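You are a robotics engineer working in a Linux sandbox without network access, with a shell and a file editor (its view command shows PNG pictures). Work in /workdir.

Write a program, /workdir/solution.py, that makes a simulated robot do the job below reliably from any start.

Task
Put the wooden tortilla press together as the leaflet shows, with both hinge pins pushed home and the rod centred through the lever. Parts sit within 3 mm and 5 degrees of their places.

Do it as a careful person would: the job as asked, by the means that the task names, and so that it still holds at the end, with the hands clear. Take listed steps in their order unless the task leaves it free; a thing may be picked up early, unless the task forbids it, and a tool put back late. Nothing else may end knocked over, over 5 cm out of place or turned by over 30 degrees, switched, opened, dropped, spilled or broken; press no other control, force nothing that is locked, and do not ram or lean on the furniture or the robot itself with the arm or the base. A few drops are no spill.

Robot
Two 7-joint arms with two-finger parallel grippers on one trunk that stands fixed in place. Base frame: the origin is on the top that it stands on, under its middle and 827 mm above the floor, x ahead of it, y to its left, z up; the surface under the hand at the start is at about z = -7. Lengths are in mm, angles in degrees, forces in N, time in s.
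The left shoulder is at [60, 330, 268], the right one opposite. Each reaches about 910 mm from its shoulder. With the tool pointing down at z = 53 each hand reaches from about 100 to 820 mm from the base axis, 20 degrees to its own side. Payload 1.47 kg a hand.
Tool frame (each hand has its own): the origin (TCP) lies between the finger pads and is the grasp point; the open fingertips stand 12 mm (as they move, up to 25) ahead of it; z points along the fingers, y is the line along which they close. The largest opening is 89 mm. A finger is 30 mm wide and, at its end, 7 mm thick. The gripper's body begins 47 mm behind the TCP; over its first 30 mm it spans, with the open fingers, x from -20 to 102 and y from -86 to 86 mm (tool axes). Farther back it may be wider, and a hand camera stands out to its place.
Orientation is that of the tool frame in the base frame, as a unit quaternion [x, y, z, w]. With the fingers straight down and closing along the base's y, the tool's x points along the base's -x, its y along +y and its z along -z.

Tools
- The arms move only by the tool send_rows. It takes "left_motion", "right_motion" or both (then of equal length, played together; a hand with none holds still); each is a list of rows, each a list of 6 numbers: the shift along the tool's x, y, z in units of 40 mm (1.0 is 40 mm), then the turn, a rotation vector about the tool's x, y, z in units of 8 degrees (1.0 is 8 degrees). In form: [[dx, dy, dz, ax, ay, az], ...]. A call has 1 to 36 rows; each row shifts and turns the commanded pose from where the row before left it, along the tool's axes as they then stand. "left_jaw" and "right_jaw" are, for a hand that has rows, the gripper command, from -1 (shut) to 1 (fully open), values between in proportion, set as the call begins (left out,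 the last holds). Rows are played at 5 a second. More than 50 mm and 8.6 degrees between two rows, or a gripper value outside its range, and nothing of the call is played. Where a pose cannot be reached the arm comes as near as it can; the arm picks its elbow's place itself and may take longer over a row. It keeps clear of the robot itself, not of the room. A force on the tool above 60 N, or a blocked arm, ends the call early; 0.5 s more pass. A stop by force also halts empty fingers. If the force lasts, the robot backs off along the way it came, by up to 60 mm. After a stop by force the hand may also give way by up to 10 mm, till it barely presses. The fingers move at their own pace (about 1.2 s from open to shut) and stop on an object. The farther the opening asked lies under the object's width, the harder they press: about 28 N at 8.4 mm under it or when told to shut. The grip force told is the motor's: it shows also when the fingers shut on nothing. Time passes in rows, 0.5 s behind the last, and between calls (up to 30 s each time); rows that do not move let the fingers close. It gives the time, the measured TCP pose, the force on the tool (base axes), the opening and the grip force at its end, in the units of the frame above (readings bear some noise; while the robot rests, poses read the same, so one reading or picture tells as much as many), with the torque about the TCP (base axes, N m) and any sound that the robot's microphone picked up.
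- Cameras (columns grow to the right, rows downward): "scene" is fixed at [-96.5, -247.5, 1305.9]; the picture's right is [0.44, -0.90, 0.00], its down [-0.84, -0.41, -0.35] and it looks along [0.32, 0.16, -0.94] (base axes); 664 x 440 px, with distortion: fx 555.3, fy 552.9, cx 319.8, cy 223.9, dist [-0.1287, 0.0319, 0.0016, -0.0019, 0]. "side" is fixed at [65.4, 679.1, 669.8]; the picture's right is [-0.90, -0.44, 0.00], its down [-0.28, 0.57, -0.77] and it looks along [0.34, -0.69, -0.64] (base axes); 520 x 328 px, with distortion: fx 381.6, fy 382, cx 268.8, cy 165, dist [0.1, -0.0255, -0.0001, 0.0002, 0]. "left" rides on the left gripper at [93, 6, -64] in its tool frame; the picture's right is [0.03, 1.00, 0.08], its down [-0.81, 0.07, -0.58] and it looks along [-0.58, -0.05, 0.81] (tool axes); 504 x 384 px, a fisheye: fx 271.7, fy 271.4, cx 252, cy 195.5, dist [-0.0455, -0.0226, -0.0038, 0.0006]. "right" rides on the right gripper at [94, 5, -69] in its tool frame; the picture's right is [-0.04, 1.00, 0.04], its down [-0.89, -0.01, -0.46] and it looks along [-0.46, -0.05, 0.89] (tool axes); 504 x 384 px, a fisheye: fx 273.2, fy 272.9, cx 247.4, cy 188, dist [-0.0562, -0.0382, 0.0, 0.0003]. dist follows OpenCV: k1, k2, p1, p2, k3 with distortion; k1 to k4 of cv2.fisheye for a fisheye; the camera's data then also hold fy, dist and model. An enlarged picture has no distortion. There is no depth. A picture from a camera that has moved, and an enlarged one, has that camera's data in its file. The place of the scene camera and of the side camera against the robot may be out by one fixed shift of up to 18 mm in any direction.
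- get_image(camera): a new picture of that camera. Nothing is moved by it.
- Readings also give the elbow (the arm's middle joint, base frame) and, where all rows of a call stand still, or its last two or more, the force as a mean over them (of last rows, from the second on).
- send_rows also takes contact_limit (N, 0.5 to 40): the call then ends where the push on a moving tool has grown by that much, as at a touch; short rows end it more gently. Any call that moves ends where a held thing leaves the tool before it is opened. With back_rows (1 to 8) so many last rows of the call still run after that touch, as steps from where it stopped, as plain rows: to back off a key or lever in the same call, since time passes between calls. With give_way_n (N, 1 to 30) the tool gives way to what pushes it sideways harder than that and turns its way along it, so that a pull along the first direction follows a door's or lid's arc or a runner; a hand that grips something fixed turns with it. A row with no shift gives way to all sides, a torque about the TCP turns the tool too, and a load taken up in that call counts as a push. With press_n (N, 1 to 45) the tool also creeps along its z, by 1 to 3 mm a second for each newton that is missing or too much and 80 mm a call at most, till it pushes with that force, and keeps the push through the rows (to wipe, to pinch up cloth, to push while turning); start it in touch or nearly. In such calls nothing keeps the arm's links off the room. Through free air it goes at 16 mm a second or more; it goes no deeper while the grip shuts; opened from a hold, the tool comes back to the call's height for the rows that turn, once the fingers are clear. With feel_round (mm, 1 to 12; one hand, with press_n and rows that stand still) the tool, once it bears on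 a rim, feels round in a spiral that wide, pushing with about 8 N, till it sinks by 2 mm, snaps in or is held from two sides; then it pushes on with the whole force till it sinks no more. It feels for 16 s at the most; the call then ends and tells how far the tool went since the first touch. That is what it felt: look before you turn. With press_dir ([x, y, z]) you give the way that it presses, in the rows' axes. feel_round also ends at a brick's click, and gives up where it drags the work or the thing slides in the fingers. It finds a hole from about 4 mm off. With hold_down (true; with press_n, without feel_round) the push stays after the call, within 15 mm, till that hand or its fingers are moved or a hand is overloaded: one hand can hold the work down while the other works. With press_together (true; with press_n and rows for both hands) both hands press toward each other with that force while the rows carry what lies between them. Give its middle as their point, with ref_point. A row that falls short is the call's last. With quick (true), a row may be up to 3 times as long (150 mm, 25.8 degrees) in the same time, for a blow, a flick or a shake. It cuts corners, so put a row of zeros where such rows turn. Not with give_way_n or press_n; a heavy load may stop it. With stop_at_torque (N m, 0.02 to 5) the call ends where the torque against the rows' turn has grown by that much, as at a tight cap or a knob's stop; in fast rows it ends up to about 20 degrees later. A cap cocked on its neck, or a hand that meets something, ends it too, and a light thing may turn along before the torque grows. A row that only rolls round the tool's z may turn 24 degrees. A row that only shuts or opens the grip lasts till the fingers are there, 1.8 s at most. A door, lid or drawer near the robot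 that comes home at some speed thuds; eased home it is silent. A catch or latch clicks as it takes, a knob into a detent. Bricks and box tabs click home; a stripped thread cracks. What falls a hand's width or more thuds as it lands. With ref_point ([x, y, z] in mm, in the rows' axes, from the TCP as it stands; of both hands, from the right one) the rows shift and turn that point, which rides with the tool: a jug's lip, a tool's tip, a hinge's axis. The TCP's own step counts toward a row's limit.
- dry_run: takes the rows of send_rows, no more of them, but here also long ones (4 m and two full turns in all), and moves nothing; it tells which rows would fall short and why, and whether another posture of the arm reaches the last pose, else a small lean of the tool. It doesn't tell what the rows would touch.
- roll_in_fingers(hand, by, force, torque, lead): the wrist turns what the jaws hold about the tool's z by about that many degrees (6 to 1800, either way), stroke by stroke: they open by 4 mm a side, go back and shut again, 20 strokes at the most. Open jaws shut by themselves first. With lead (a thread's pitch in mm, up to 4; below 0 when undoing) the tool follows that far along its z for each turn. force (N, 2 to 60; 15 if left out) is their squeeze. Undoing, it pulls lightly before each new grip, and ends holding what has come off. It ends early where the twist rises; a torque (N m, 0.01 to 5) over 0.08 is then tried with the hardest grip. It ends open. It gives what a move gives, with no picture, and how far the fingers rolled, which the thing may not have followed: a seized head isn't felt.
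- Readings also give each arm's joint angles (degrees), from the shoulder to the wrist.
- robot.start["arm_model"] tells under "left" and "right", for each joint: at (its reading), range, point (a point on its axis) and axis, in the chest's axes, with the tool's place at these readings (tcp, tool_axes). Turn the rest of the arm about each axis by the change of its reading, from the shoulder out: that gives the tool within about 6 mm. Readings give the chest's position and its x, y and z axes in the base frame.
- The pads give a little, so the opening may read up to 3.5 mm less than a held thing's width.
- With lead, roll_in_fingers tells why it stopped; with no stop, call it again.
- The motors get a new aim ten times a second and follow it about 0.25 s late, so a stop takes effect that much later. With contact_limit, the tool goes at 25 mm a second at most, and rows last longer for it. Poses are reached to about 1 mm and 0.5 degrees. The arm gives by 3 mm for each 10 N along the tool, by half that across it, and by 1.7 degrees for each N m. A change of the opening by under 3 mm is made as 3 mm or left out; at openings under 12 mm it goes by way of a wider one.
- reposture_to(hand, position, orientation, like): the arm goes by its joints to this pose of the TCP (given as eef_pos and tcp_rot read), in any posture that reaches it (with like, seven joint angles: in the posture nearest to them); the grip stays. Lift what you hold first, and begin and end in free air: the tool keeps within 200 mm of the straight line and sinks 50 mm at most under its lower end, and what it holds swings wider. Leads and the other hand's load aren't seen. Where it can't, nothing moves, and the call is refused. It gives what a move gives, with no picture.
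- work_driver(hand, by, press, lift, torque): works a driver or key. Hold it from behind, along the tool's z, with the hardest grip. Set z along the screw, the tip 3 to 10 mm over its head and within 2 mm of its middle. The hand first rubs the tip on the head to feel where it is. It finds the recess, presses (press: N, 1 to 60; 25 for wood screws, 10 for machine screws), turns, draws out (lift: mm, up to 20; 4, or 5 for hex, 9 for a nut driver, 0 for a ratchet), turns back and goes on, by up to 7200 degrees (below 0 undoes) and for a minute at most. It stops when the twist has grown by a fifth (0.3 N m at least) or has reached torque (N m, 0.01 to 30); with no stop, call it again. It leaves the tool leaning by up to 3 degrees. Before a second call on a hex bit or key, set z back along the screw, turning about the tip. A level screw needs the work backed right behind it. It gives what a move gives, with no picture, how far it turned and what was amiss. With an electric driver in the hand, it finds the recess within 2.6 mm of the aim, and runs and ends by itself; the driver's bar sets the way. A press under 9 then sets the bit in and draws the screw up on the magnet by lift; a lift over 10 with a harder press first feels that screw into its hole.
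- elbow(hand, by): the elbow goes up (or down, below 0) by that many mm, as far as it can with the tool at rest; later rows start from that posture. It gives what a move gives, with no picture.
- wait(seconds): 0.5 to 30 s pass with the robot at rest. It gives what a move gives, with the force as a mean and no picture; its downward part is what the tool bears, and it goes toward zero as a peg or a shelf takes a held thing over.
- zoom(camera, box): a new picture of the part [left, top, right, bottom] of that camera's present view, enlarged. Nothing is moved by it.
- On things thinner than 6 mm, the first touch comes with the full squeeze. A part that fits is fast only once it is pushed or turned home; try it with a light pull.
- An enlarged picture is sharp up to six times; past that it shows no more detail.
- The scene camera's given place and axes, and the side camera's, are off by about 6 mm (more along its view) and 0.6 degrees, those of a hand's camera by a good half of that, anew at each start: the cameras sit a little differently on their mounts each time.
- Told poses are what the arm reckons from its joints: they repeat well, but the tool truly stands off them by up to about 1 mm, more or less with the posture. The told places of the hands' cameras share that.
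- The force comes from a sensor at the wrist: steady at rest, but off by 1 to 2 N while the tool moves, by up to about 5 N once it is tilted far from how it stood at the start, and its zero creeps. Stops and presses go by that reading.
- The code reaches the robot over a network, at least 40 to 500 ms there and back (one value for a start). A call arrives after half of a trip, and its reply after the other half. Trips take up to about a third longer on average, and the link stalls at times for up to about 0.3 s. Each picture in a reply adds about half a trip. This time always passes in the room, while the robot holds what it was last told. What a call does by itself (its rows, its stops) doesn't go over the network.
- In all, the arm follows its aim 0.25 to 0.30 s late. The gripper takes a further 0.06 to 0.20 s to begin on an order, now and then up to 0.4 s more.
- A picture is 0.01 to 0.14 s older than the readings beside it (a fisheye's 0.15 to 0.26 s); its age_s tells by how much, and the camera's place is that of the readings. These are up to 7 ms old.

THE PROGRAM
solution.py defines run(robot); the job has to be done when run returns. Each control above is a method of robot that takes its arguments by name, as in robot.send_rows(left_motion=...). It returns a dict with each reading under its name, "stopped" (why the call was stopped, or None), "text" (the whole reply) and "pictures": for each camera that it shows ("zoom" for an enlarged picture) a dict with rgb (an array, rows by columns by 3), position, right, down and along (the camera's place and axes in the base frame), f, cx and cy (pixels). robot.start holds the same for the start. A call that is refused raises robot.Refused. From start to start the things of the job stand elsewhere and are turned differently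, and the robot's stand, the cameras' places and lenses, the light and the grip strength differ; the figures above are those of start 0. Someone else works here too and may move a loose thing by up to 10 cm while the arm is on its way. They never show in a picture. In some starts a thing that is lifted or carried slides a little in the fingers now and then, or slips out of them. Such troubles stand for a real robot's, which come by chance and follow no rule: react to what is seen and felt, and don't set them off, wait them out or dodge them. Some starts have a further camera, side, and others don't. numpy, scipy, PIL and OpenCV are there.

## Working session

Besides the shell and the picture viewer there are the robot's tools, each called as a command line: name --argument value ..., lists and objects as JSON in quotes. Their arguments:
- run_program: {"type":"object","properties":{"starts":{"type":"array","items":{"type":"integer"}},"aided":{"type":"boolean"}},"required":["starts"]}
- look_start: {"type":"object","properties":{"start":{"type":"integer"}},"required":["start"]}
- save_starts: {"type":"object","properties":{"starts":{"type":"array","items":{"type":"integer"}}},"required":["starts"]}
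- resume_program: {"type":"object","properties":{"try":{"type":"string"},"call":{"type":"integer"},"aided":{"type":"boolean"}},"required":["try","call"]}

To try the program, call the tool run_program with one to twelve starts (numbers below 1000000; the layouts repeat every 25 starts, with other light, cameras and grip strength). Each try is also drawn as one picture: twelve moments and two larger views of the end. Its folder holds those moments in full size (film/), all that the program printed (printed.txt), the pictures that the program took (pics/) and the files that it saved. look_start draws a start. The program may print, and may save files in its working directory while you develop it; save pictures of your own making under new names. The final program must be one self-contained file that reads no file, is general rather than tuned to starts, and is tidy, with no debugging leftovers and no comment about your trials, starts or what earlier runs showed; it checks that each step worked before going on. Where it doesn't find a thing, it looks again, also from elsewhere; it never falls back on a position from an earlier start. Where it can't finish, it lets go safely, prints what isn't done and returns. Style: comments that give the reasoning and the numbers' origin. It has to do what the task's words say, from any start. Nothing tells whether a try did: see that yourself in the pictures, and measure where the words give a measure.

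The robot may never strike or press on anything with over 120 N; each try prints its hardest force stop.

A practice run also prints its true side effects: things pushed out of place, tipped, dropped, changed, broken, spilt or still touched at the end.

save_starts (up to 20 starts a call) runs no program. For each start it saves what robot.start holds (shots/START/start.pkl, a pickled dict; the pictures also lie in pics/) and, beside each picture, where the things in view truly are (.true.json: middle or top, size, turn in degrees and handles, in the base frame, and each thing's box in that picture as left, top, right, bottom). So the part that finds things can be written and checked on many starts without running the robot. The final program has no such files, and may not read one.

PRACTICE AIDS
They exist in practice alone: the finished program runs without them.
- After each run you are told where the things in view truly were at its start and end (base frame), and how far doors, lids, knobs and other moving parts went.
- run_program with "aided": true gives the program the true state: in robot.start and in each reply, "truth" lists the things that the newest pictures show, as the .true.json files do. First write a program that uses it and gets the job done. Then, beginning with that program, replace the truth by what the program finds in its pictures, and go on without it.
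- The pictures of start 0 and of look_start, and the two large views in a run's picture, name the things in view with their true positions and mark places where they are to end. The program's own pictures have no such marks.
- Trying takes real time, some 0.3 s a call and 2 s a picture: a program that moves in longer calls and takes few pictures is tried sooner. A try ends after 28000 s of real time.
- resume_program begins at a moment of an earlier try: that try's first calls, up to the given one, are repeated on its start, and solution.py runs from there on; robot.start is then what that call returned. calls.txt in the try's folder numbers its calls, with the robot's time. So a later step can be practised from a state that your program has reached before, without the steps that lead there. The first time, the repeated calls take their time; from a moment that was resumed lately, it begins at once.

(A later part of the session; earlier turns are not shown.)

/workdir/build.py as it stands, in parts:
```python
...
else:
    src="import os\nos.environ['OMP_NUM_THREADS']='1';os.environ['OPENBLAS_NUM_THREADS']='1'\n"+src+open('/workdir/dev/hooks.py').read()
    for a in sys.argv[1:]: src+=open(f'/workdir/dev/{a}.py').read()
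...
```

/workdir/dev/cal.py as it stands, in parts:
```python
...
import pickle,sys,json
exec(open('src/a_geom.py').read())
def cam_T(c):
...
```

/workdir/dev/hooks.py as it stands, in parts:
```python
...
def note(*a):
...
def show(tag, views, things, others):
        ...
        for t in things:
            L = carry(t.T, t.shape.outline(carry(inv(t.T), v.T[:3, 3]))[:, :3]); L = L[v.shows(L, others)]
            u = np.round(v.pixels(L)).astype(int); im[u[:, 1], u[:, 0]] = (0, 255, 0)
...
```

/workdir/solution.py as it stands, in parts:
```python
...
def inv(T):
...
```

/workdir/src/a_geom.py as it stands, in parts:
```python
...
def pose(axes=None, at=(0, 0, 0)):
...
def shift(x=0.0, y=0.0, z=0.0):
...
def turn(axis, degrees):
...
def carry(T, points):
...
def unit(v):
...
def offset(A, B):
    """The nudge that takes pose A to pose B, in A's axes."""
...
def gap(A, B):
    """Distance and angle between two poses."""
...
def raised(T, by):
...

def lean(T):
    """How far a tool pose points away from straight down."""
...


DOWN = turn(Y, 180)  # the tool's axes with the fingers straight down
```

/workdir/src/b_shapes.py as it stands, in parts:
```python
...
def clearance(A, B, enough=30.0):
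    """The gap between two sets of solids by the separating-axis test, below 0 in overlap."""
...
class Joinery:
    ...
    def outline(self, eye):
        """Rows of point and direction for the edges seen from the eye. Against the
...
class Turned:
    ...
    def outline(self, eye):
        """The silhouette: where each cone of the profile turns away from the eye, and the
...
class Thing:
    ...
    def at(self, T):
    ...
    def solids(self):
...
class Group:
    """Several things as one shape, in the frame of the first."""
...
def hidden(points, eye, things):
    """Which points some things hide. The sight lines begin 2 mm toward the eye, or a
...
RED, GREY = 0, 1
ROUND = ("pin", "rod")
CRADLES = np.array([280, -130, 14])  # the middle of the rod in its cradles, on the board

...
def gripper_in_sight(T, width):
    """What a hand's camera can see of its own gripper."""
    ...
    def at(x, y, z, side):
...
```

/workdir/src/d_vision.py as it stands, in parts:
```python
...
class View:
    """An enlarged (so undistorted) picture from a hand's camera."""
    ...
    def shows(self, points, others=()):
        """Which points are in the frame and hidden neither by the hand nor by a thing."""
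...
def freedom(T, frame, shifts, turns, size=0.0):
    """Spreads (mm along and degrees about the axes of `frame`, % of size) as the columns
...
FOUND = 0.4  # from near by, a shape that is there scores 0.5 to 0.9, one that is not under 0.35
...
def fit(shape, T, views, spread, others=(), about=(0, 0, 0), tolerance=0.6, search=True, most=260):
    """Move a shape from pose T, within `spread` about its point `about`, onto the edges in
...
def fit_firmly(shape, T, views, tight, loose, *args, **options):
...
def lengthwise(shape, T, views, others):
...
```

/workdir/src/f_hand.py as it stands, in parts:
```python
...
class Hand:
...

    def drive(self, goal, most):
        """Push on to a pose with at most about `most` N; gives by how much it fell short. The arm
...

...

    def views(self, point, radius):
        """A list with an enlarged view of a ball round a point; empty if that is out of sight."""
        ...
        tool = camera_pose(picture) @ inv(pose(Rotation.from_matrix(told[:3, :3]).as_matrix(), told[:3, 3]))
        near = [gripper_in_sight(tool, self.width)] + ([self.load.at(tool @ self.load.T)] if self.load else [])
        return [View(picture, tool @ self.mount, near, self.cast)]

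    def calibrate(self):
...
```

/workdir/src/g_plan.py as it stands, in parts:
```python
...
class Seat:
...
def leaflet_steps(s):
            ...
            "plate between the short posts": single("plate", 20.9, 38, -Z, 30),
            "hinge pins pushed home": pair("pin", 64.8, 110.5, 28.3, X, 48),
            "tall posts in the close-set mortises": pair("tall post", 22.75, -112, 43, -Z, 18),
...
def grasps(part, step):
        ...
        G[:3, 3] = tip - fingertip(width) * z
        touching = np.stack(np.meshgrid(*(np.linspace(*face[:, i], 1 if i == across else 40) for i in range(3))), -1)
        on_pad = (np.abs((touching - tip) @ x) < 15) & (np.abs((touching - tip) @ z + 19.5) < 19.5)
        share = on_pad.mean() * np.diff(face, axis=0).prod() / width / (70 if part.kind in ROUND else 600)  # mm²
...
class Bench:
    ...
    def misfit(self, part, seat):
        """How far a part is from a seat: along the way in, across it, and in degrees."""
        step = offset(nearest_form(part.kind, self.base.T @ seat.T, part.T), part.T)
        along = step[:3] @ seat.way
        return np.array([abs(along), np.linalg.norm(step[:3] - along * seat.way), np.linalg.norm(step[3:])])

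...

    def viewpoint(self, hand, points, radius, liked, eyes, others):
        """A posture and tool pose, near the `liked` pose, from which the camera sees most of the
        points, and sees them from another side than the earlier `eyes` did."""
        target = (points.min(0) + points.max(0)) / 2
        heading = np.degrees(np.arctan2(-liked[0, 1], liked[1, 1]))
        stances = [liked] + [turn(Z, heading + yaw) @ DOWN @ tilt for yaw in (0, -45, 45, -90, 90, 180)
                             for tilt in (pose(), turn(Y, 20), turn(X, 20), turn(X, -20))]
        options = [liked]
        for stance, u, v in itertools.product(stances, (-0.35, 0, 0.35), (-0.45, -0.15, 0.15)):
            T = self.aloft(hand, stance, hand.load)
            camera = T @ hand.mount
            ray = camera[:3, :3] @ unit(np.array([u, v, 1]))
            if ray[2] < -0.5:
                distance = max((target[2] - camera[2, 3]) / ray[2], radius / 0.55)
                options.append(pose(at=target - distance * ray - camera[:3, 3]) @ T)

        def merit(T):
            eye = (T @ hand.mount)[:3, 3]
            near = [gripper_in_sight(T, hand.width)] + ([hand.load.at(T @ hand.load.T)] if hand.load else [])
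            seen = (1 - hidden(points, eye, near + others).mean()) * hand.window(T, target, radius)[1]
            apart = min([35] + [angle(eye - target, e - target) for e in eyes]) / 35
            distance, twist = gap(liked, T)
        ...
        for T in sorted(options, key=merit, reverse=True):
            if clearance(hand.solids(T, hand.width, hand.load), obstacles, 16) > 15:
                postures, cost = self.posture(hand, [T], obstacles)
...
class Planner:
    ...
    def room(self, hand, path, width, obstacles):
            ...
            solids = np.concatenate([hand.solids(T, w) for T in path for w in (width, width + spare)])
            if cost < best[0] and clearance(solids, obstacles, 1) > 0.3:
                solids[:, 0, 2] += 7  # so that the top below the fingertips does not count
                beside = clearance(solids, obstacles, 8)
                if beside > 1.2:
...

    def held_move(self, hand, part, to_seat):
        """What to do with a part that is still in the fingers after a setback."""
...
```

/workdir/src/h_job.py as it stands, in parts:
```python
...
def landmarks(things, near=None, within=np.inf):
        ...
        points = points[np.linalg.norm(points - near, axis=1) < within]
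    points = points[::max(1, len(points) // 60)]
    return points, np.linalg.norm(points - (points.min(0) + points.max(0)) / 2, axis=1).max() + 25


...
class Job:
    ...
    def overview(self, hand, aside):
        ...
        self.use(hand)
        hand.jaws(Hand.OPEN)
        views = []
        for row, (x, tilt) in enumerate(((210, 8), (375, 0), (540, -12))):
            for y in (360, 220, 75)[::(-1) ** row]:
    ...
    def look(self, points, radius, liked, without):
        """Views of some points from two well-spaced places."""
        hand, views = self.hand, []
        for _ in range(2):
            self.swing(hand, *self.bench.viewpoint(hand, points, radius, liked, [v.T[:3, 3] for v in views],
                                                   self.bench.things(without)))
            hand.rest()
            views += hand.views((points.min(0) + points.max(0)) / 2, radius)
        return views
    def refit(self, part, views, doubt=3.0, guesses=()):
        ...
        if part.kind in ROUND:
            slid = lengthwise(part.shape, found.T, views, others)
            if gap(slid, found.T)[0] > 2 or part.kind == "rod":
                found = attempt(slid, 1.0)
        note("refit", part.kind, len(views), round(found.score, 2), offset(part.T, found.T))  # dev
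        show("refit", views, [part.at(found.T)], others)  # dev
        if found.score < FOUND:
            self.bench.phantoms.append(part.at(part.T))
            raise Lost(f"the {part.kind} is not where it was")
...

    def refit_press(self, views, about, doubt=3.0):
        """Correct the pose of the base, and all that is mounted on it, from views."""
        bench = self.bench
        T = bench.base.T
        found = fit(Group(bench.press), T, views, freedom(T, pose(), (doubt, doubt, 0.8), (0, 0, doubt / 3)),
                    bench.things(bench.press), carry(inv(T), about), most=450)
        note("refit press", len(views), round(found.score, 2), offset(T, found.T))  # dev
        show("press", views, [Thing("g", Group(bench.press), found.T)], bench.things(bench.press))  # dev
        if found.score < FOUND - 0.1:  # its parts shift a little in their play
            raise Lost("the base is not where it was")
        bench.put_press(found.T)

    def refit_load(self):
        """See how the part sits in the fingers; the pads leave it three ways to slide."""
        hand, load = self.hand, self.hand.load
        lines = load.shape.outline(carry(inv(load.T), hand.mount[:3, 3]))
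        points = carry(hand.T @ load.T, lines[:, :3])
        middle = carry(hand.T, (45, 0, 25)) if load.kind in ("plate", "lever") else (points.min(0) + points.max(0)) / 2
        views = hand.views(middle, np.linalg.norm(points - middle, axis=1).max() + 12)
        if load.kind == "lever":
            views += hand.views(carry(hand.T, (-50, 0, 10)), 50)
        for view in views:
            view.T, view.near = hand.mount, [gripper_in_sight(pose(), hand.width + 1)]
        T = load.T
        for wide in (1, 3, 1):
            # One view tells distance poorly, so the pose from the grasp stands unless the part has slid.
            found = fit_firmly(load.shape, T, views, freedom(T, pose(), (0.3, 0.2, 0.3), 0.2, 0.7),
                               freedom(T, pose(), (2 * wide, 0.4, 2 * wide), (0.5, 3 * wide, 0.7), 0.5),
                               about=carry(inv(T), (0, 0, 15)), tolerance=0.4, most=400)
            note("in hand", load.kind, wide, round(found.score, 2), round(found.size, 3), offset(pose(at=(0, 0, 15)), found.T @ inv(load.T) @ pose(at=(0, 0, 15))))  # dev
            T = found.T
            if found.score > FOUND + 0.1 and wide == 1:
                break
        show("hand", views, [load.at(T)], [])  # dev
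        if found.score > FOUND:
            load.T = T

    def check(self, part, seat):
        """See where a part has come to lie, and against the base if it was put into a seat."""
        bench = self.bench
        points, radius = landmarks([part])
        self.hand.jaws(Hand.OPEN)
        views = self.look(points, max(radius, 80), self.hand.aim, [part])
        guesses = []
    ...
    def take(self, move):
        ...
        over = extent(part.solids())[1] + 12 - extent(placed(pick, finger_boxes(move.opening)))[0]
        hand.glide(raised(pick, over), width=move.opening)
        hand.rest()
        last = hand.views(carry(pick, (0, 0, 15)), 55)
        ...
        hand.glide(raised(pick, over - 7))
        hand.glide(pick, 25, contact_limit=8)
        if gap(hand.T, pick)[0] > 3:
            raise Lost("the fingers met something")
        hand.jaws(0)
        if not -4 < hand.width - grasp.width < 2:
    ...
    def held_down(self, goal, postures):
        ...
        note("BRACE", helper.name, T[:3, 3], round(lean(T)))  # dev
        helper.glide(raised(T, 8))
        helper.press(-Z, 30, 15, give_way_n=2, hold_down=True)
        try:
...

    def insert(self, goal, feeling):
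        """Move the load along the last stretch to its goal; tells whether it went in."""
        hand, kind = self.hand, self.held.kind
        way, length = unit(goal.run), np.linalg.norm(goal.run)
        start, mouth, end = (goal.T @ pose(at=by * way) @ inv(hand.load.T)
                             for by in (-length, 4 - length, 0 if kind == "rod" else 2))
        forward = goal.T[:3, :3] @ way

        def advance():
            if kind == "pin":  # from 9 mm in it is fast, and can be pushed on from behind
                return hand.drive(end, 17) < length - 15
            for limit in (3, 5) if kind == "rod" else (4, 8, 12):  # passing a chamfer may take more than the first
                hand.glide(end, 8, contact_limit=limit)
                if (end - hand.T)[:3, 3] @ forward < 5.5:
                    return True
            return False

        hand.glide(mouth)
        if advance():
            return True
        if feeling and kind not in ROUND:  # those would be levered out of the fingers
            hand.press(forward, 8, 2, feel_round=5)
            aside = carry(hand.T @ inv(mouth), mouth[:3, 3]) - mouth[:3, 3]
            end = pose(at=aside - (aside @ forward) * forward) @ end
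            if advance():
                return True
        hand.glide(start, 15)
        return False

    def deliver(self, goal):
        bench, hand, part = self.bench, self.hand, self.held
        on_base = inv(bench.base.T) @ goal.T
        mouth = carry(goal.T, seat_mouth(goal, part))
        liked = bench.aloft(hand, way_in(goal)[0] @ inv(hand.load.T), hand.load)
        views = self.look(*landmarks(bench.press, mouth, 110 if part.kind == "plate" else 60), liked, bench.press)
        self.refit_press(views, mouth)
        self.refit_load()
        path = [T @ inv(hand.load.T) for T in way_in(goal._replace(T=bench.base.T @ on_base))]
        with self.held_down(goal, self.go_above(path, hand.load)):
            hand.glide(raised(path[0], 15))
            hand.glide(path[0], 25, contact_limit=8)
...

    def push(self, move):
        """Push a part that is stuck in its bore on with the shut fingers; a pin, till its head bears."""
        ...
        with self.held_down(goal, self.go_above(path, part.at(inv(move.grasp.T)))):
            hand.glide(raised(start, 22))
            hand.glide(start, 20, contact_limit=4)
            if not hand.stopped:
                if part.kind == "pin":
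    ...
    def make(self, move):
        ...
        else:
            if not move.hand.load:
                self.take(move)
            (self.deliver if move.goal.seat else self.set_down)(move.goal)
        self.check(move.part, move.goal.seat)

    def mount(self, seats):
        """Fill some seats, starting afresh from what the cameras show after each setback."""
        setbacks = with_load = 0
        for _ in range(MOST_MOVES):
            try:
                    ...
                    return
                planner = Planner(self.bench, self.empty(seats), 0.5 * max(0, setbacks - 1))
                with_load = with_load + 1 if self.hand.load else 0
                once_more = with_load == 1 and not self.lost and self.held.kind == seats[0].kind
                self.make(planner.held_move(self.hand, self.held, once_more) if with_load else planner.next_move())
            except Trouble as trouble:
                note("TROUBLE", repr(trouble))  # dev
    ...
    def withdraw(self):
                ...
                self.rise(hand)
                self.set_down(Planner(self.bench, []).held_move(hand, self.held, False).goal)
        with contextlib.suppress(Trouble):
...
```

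```bash
cd /workdir && python - <<'E'
from sub import *
sub('src/f_hand.py',("    def drive(self, goal, most):",'''    def lower(self, goal, width=None):
        """Go down gently, since something may have been moved into the way."""
        self.glide(goal, 25, width=width, contact_limit=6)
        if gap(self.T, goal)[0] > 3:
            raise Lost("the hand met something")

    def drive(self, goal, most):'''))
sub('src/g_plan.py',
('pair("pin", 64.8,','pair("pin", 64.5,'),
("""        touching = np.stack(np.meshgrid(*(np.linspace(*face[:, i], 1 if i == across else 40) for i in range(3))), -1)
""","""        touching = np.stack(np.meshgrid(*(face[:, i].mean() if i == across else np.linspace(*face[:, i], 40)
                                          for i in range(3))), -1)
"""),
("""            if cost < best[0] and clearance(solids, obstacles, 1) > 0.3:
                solids[:, 0, 2] += 7  # so that the top below the fingertips does not count
""","""            solids[:, 0, 2] += 2  # heights are known no better, and a grasp keeps off its part's floor anyway
            if cost < best[0] and clearance(solids, obstacles, 1) > 0.3:
                solids[:, 0, 2] += 5  # so that the top below the fingertips does not count
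"""),
("""        \"\"\"How far a part is from a seat: along the way in, across it, and in degrees.\"\"\"
""","""        \"\"\"How far a part is from a seat: along the way in (only the rod can go too far), across it, and in degrees.\"\"\"
"""),
("        return np.array([abs(along), np","        return np.array([abs(along) if part.kind == \"rod\" or along > 5 else -along, np"),
)
between('src/g_plan.py','    def viewpoint(self','        def merit(T):','''    def viewpoint(self, hand, points, radius, liked, eyes, others):
        """A posture and tool pose, near the `liked` pose, from which the camera sees most of the
        points, and sees them from another side than the earlier `eyes` did."""
        target = (points.min(0) + points.max(0)) / 2
        heading = np.degrees(np.arctan2(-liked[0, 1], liked[1, 1]))
        stances = [liked] + [turn(Z, heading + yaw) @ DOWN @ tilt for yaw in (0, -45, 45, -90, 90, 180)
                             for tilt in (pose(), turn(Y, 20), turn(X, 20), turn(X, -20))]
        options = [self.aloft(hand, liked)]
        for stance, u, v in itertools.product(stances, (-0.35, 0, 0.35), (-0.45, -0.15, 0.15)):
            T = self.aloft(hand, stance)
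            camera = T @ hand.mount
            ray = camera[:3, :3] @ unit(np.array([u, v, 1]))
            if ray[2] < -0.5:
                distance = max((target[2] - camera[2, 3]) / ray[2], radius / 0.55)
                options.append(pose(at=target - distance * ray - camera[:3, 3]) @ T)

''')
sub('src/g_plan.py',("""            near = [gripper_in_sight(T, hand.width)] + ([hand.load.at(T @ hand.load.T)] if hand.load else [])
            seen = (1 - hidden(points, eye, near + others).mean()) * hand.window(T, target, radius)[1]
""","""            seen = 1 - hidden(points, eye, [gripper_in_sight(T, hand.width), *others]).mean()
            seen *= hand.window(T, target, radius)[1]
"""),("            if clearance(hand.solids(T, hand.width, hand.load), obstacles, 16) > 15:","            if clearance(hand.solids(T, hand.width), obstacles, 16) > 15:"))
between('src/g_plan.py','    def held_move(self',None,'''    def put_back(self, hand, part):
        """Where to leave a part that is still in the fingers after a setback; best where it lay."""
        grasp = Grasp(inv(hand.load.T), hand.width, 0)
        for spots in ([part.T], self.spots(part, ("board",)), self.spots(part, ("base", "plate"))):
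            move = self.cheapest(part, [(grasp, Goal(T, -10 * T[2, :3], None)) for T in spots], [part], holder=hand)
            if move:
                return move
        raise Trouble(f"no place to put the {part.kind} down")
''')
sub('src/h_job.py',
("""        hand, views = self.hand, []
        for _ in range(2):
""","""        hand, views = self.hand, []
        hand.jaws(Hand.OPEN)
        for _ in range(2):
"""),
("""        self.hand.jaws(Hand.OPEN)
        views = self.look(points, max""","""        views = self.look(points, max"""),
("""        hand.jaws(Hand.OPEN)
        views = self.look(*landmarks([part]), bench.aloft(hand, part.T @ grasp.T), [part])
""","""        views = self.look(*landmarks([part]), part.T @ grasp.T, [part])
"""),
("""            slid = lengthwise(part.shape, found.T, views, others)
            if gap(slid, found.T)[0] > 2 or part.kind == "rod":
                found = attempt(slid, 1.0)
""","""            slid = attempt(lengthwise(part.shape, found.T, views, others), 1.0 if part.kind == "rod" else 3.0)
            found = slid if part.kind == "rod" or slid.score > found.score else found
"""),
("        if found.score < FOUND:\n            self.bench.phantoms","        if found.score < FOUND or len(part.shape.paint) and found.paint < 0.2:\n            self.bench.phantoms"),
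('len(views), round(found.score, 2), offset(part.T, found.T))','len(views), round(found.score, 2), round(found.paint, 2), offset(part.T, found.T))'),
("        hand.glide(raised(pick, over), width=move.opening)\n","        hand.lower(raised(pick, over), move.opening)\n"),
("""        hand.glide(pick, 25, contact_limit=8)
        if gap(hand.T, pick)[0] > 3:
            raise Lost("the fingers met something")
""","""        hand.lower(pick)
"""),
("        helper.glide(raised(T, 8))\n","        helper.lower(raised(T, 8))\n"),
("""                planner = Planner(self.bench, self.empty(seats), 0.5 * max(0, setbacks - 1))
                with_load = with_load + 1 if self.hand.load else 0
                once_more = with_load == 1 and not self.lost and self.held.kind == seats[0].kind
                self.make(planner.held_move(self.hand, self.held, once_more) if with_load else planner.next_move())
""","""                planner = Planner(self.bench, self.empty(seats), 0.5 * max(0, setbacks - 1))
                self.make(planner.put_back(self.hand, self.held) if self.hand.load else planner.next_move())
"""),("        setbacks = with_load = 0\n","        setbacks = 0\n"),
(".held_move(hand, self.held, False).goal",".put_back(hand, self.held).goal"),
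("""            if not move.hand.load:
                self.take(move)
            (self.deliver if move.goal.seat else self.set_down)(move.goal)
        self.check""","""            self.transfer(move)
        self.check"""))
between('src/h_job.py','    def refit_press(self','    def check(self','''    def refit_press(self, views, about, doubt=3.0):
        """Correct the pose of the base, and all that is mounted on it, from views. As the parts
        shift in their play, the base alone has the last word where two views show it."""
        bench = self.bench

        def attempt(things, doubt):
            T = bench.base.T
            return fit(Group(things), T, views, freedom(T, pose(), (doubt, doubt, doubt / 2), (0, 0, doubt / 4)),
                       bench.things(things), carry(inv(T), about), most=450)

        found = attempt(bench.press, doubt)
        note("refit press", len(views), round(found.score, 2), offset(pose(bench.base.T[:3, :3], about), found.T @ inv(bench.base.T) @ pose(bench.base.T[:3, :3], about)))  # dev
        show("press", views, [t.at(found.T @ inv(bench.base.T) @ t.T) for t in bench.press], bench.things(bench.press))  # dev
        if found.score < FOUND - 0.1:
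            raise Lost("the base is not where it was")
        bench.put_press(found.T)
        found = attempt([bench.base], 1.2)
        if len(views) > 1 and found.score > FOUND:
            note("  base alone", round(found.score, 2), offset(bench.base.T, found.T))  # dev
            bench.put_press(found.T)

    def glance(self, mouth):
        """With a load in hand, refit the press from the part of it that the camera sees nearest to a point."""
        bench, hand = self.bench, self.hand
        eye, T = (hand.T @ hand.mount)[:3, 3], bench.base.T
        points = carry(T, Group(bench.press).outline(carry(inv(T), eye))[::8, :3])
        points = points[~hidden(points, eye, hand.in_sight(hand.T))]
        points = points[[hand.window(hand.T, point, 8)[1] > 0.99 for point in points]]
        distances = np.linalg.norm(points - mouth, axis=1)
        points = points[distances < distances.min(initial=np.inf) + 60]
        note("  glance", len(points))  # dev
        views = hand.views(*ball(points, 15)) if len(points) > 10 else []
        if views:
            self.refit_press(views, mouth, 1.2)

    def refit_load(self):
        """See how the part sits in the fingers, and tell whether that is still about as it was
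        taken. The pads let it sag along their plane and swing about their middle."""
        hand, load = self.hand, self.hand.load
        hand.rest()
        points = carry(hand.T @ load.T, load.shape.outline(carry(inv(load.T), hand.mount[:3, 3]))[:, :3])
        views = hand.views(*((carry(hand.T, (45, 0, 25)), 100) if load.kind in FLAT else ball(points, 14)))
        if load.kind in FLAT:
            views += hand.views(carry(hand.T, (-50, 0, 10)), 80)
        for view in views:
            view.T, view.near = hand.mount, [gripper_in_sight(pose(), hand.width + 1)]
        pads, plumb = shift(z=15), turn(Y, np.degrees(np.arctan2(-hand.T[2, 0], -hand.T[2, 2])))

        def attempt(swing, sag):
            # One view tells distance poorly, so the pose from the grasp stands unless the part has slid.
            T = pose(at=sag * plumb[:3, 2]) @ pads @ turn(Y, swing) @ inv(pads) @ load.T
            return fit_firmly(load.shape, T, views, freedom(T, pose(), (0.3, 0.2, 0.3), 0.2, 0.7),
                              freedom(T, plumb, (0.7, 0.4, 3), (0.5, 3, 0.7), 0.7),
                              about=carry(inv(T), pads[:3, 3]), tolerance=0.4, most=400)

        found = attempt(0, 0)
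        if found.score < FOUND + 0.15:
            found = max([found] + [attempt(swing, sag) for swing in range(-32, 33, 8) for sag in (2, 8)],
                        key=lambda f: f.score - gap(f.T, load.T)[1] / 300)
        note("in hand", load.kind, round(found.score, 2), round(found.size, 3), offset(pads, found.T @ inv(load.T) @ pads))  # dev
        show("hand", views, [load.at(found.T)], [])  # dev
        steady = found.score > FOUND - 0.1 and gap(found.T, load.T)[1] < 10
        if found.score > FOUND - 0.1:
            load.T = found.T
        return steady

''')
between('src/h_job.py','    def insert(self','    def push(self','''    def insert(self, goal, feeling):
        """Move the load along the last stretch to its goal; tells whether it went in."""
        hand, kind = self.hand, self.held.kind
        way, length = unit(goal.run), np.linalg.norm(goal.run)
        start, mouth, inside, end = (goal.T @ pose(at=by * way) @ inv(hand.load.T)
                                     for by in (-length, 4 - length, 14 - length, 0 if kind == "rod" else 2))
        forward = goal.T[:3, :3] @ way

        def advance(aside):
            if kind == "pin":  # from 9 mm in it is fast, and can be pushed on from behind
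                return hand.drive(end, 17) < length - 15
            for limit in (3, 5) if kind == "rod" else (4, 8, 12):  # passing a chamfer may take more than the first
                hand.glide(aside @ end, 8, contact_limit=limit)
                if (end - hand.T)[:3, 3] @ forward < 5.5:
                    return True
            return False

        # Plate and lever have a millimetre to spare on either side, no chamfer, and tilt in the
        # fingers from about 5 N on. So they touch the posts lightly here and there till they pass.
        for aside in [pose(at=by * goal.T[:3, 0]) for by in (0, 1.3, -1.3, 2.6, -2.6) if kind in FLAT or not by]:
            hand.glide(aside @ mouth)
            if kind in FLAT:
                hand.glide(aside @ inside, 3, contact_limit=2)
            if not hand.stopped and advance(aside):
                return True
            if feeling and "post" in kind:  # the other parts would be levered out of the fingers
                hand.press(forward, 8, 2, feel_round=5)
                if advance(pose(at=(hand.T - mouth)[:3, 3] * (1, 1, 0))):
                    return True
            hand.glide(aside @ mouth, 15)
        hand.glide(start, 15)
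        return False

    def transfer(self, move):
        """Bring a part to its goal. A seat is looked at beforehand, while the hand is free to turn."""
        bench, hand, part, goal = self.bench, move.hand, move.part, move.goal
        if not goal.seat:
            if not hand.load:
                self.take(move)
            return self.set_down(goal)
        on_base, mouth = inv(bench.base.T) @ goal.T, carry(goal.T, seat_mouth(goal, part))
        views = self.look(*landmarks(bench.press, mouth, 110 if part.kind == "plate" else 60),
                          way_in(goal)[0] @ move.grasp.T, bench.press)
        self.refit_press(views, mouth)
        self.take(move)

        def aim(at_seat=True):
            if not self.refit_load():
                raise Trouble(f"the {part.kind} has turned in the fingers")
            if at_seat:
                self.glance(mouth)
            return goal._replace(T=bench.base.T @ on_base)

        postures = self.go_above([T @ inv(hand.load.T) for T in way_in(goal)], hand.load)
        goal = aim()
        with self.held_down(goal, postures):
            hand.lower(way_in(goal)[0] @ inv(hand.load.T))
            for feeling in (False, True):
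                if self.insert(aim(part.kind != "plate"), feeling):  # the plate now hides its seat
                    return self.let_go()
            self.rise(hand)
            raise Trouble(f"the {part.kind} does not go in")

    def set_down(self, goal):
        hand = self.hand
        self.go_above([T @ inv(hand.load.T) for T in way_in(goal)], hand.load)
        self.refit_load()
        T = goal.T @ inv(hand.load.T)
        hand.glide(self.bench.aloft(hand, T, hand.load))
        hand.glide(raised(T, 12), 25, contact_limit=6)
        hand.glide(raised(T, -4), 6, contact_limit=4)
        self.let_go()

''')
sub('src/h_job.py',("""            hand.glide(raised(start, 22))
            hand.glide(start, 20, contact_limit=4)
""","""            hand.glide(start, 20, contact_limit=4)
"""),
("""    points = points[::max(1, len(points) // 60)]
    return points, np.linalg.norm(points - (points.min(0) + points.max(0)) / 2, axis=1).max() + 25
""","""    points = points[::max(1, len(points) // 60)]
    return points, ball(points, 25)[1]
"""),("hand.views((points.min(0) + points.max(0)) / 2, radius)","hand.views(ball(points)[0], radius)"))
sub('src/g_plan.py',("        target = (points.min(0) + points.max(0)) / 2\n","        target, _ = ball(points)\n"))
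sub('src/a_geom.py',("def lean(T):",'''def ball(points, margin=0.0):
    """Middle and radius of a ball round some points."""
    middle = (points.min(0) + points.max(0)) / 2
    return middle, np.linalg.norm(points - middle, axis=1).max() + margin


def lean(T):'''))
sub('src/b_shapes.py',('ROUND = ("pin", "rod")\n','ROUND, FLAT = ("pin", "rod"), ("plate", "lever")\n'))
sub('src/f_hand.py',("""        near = [gripper_in_sight(tool, self.width)] + ([self.load.at(tool @ self.load.T)] if self.load else [])
        return [View(picture, tool @ self.mount, near, self.cast)]
""","""        return [View(picture, tool @ self.mount, self.in_sight(tool), self.cast)]
"""),("    def views(self, point, radius):",'''    def in_sight(self, T):
        """What hides things from the camera with the tool at T."""
        return [gripper_in_sight(T, self.width)] + ([self.load.at(T @ self.load.T)] if self.load else [])

    def views(self, point, radius):'''))
sub('dev/hooks.py',("L = L[v.shows(L, others)]","L = L[v.shows(L, others + [o for o in things if o is not t])]"))
E
python build.py; timeout 570 bash plan.sh
```

```text
2067 lines
start 0: short r 0.7 0/0  0s; short l 1.3 15/15  0s; plate r 2.7 0/0  0s; pin l 3.8 9/15  7s; pin r 4.2 16/30  2s; tall  l 1.0 0/0  1s; tall  r 1.5 0/0  1s; lever l 1.3 0/0  0s; rod l 3.4 0/0  3s; rod l 0.6 0/0 PUSH 0s;
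start 1: short r 0.9 0/0  0s; short l 0.7 0/0  0s; plate r 1.9 0/0  0s; pin l 2.8 6/0  4s; pin l 4.1 16/0  3s; tall  r 0.9 0/0  2s; tall  r 2.4 15/15  1s; lever l 4.4 0/0  0s; rod l 3.1 14/21  2s; rod r 0.4 0/0 PUSH 0s;
start 2: short r 0.9 0/0  0s; short r 1.9 0/0  0s; plate l 3.2 15/15  0s; pin l 5.6 15/47  9s; pin l 3.2 30/30 PUSH 2s; pin l 8.8 6/6 STAGE[ 400. -100.   10.] 18s; pin r 4.7 16/15  8s; tall  r 1.1 0/0  1s; tall  r 2.3 15/15  1s; lever l 1.9 0/0  0s; rod l 3.2 15/21  2s; rod l 0.4 0/0 PUSH 0s;
start 3: short r 0.7 0/0  0s; short l 1.9 0/0  0s; plate r 3.0 0/0  0s; pin l 3.4 6/0  5s; pin r 6.5 16/0  13s; pin r 1.2 0/0 PUSH 1s; tall  r 0.9 0/0  1s; tall  l 1.8 0/0  1s; lever l 1.3 0/0  0s; rod l 3.6 0/15  4s; rod l 0.6 0/0 PUSH 0s;
start 4: short l 0.6 0/0  0s; short r 1.0 0/0  0s; plate l 3.0 15/15  0s; pin l 3.3 6/0  6s; pin r 4.7 17/0  1s; tall  r 0.5 0/0  0s; tall  l 9.4 0/0 STAGE[ 400. -140.   17.] 3s; tall  l 6.3 30/60  2s; lever r 2.2 0/0  0s; rod l 3.4 0/15  3s; rod r 0.6 0/0 PUSH 0s;
start 5: short r 0.7 0/0  0s; short l 0.9 0/0  0s; plate r 1.5 0/0  0s; pin l 3.1 6/0  6s; pin r 4.2 6/0  3s; tall  r 1.0 15/15  1s; tall  l 2.0 15/15  1s; lever r 1.3 0/0  0s; rod l 3.6 2/15  3s; rod r 0.6 0/0 PUSH 0s;
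start 6: short l 0.8 0/0  0s; short r 1.0 0/0  0s; plate r 1.8 0/0  0s; pin l 3.3 9/15  5s; pin r 7.8 6/6 STAGE[400. -60.  56.] 11s; pin r 2.6 6/15  3s; tall  l 1.1 15/15  1s; tall  l 1.8 0/0  1s; lever l 1.7 0/0  0s; rod l 3.7 15/15  3s; rod l 0.6 0/0 PUSH 0s;
start 7: short l 1.0 0/0  0s; short r 1.8 0/0  0s; plate r 2.1 0/0  0s; pin l 2.8 6/0  7s; pin l 6.7 9/9 STAGE[400.   0.  64.] 11s; pin r 3.0 6/0  4s; tall  l 0.6 0/0  1s; tall  r 2.2 15/15  1s; lever l 1.4 0/0  0s; rod l 3.9 19/15  4s; rod l 0.6 0/0 PUSH 0s;
start 8: short r 1.1 0/0  0s; short l 2.6 15/15  0s; plate r 1.8 0/0  0s; pin r 4.1 6/15  15s; pin l 4.6 19/30  5s; tall  r 1.2 0/0  1s; tall  r 9.3 15/15 STAGE[340.  40.  69.] 3s; tall  r 4.9 30/60  0s; lever l 0.9 0/0  0s; rod l 3.3 15/15  3s; rod r 0.7 0/0 PUSH 0s;
start 9: short r 10.9 30/30 STAGE[400.   0.  11.] 3s; short l 4.8 45/45  0s; short r 13.4 45/45 STAGE[400.   0.  11.] 2s; short r 5.2 45/45  0s; plate r 2.4 0/0  0s; pin r 2.9 6/0  8s; pin r 4.8 9/15  3s; tall  l 0.7 0/0  0s; tall  l 9.3 0/0 STAGE[420.   0.   9.] 2s; tall  l 5.0 45/45  0s; lever l 2.3 0/0  0s; rod l 3.0 15/15  2s; rod l 0.1 0/0 PUSH 0s;
start 10: short r 1.2 0/0  1s; short l 1.6 15/15  0s; plate r 1.9 0/0  0s; pin r 2.5 6/0  8s; pin l 3.4 16/0  3s; tall  l 1.0 0/0  1s; tall  r 1.7 0/0  1s; lever l 1.3 0/0  0s; rod l 3.8 0/15  3s; rod r 0.8 0/0 PUSH 0s;
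start 11: short l 0.6 0/0  0s; short l 0.8 0/0  0s; plate r 2.1 0/0  0s; pin l 3.3 13/0  8s; pin l 10.4 38/39 STAGE[400.   0.  57.] 17s; pin r 2.9 6/0  3s; tall  l 1.2 0/0  1s; tall  r 1.8 0/0  1s; lever l 1.8 0/0  0s; rod l 3.9 3/15  4s; rod l 0.7 0/0 PUSH 0s;
```

```bash
cd /workdir && ls && wc -l src/*.py
```

```text
build.py
det.sh
dev
ev.sh
lg.sh
mont.py
pics
plan.sh
runs
seg.sh
shots
solution.py
src
start0
sub.py
v
    81 src/a_geom.py
   298 src/b_shapes.py
    83 src/c_arm.py
   209 src/d_vision.py
   225 src/e_detect.py
   200 src/f_hand.py
   454 src/g_plan.py
   484 src/h_job.py
  2034 total
```

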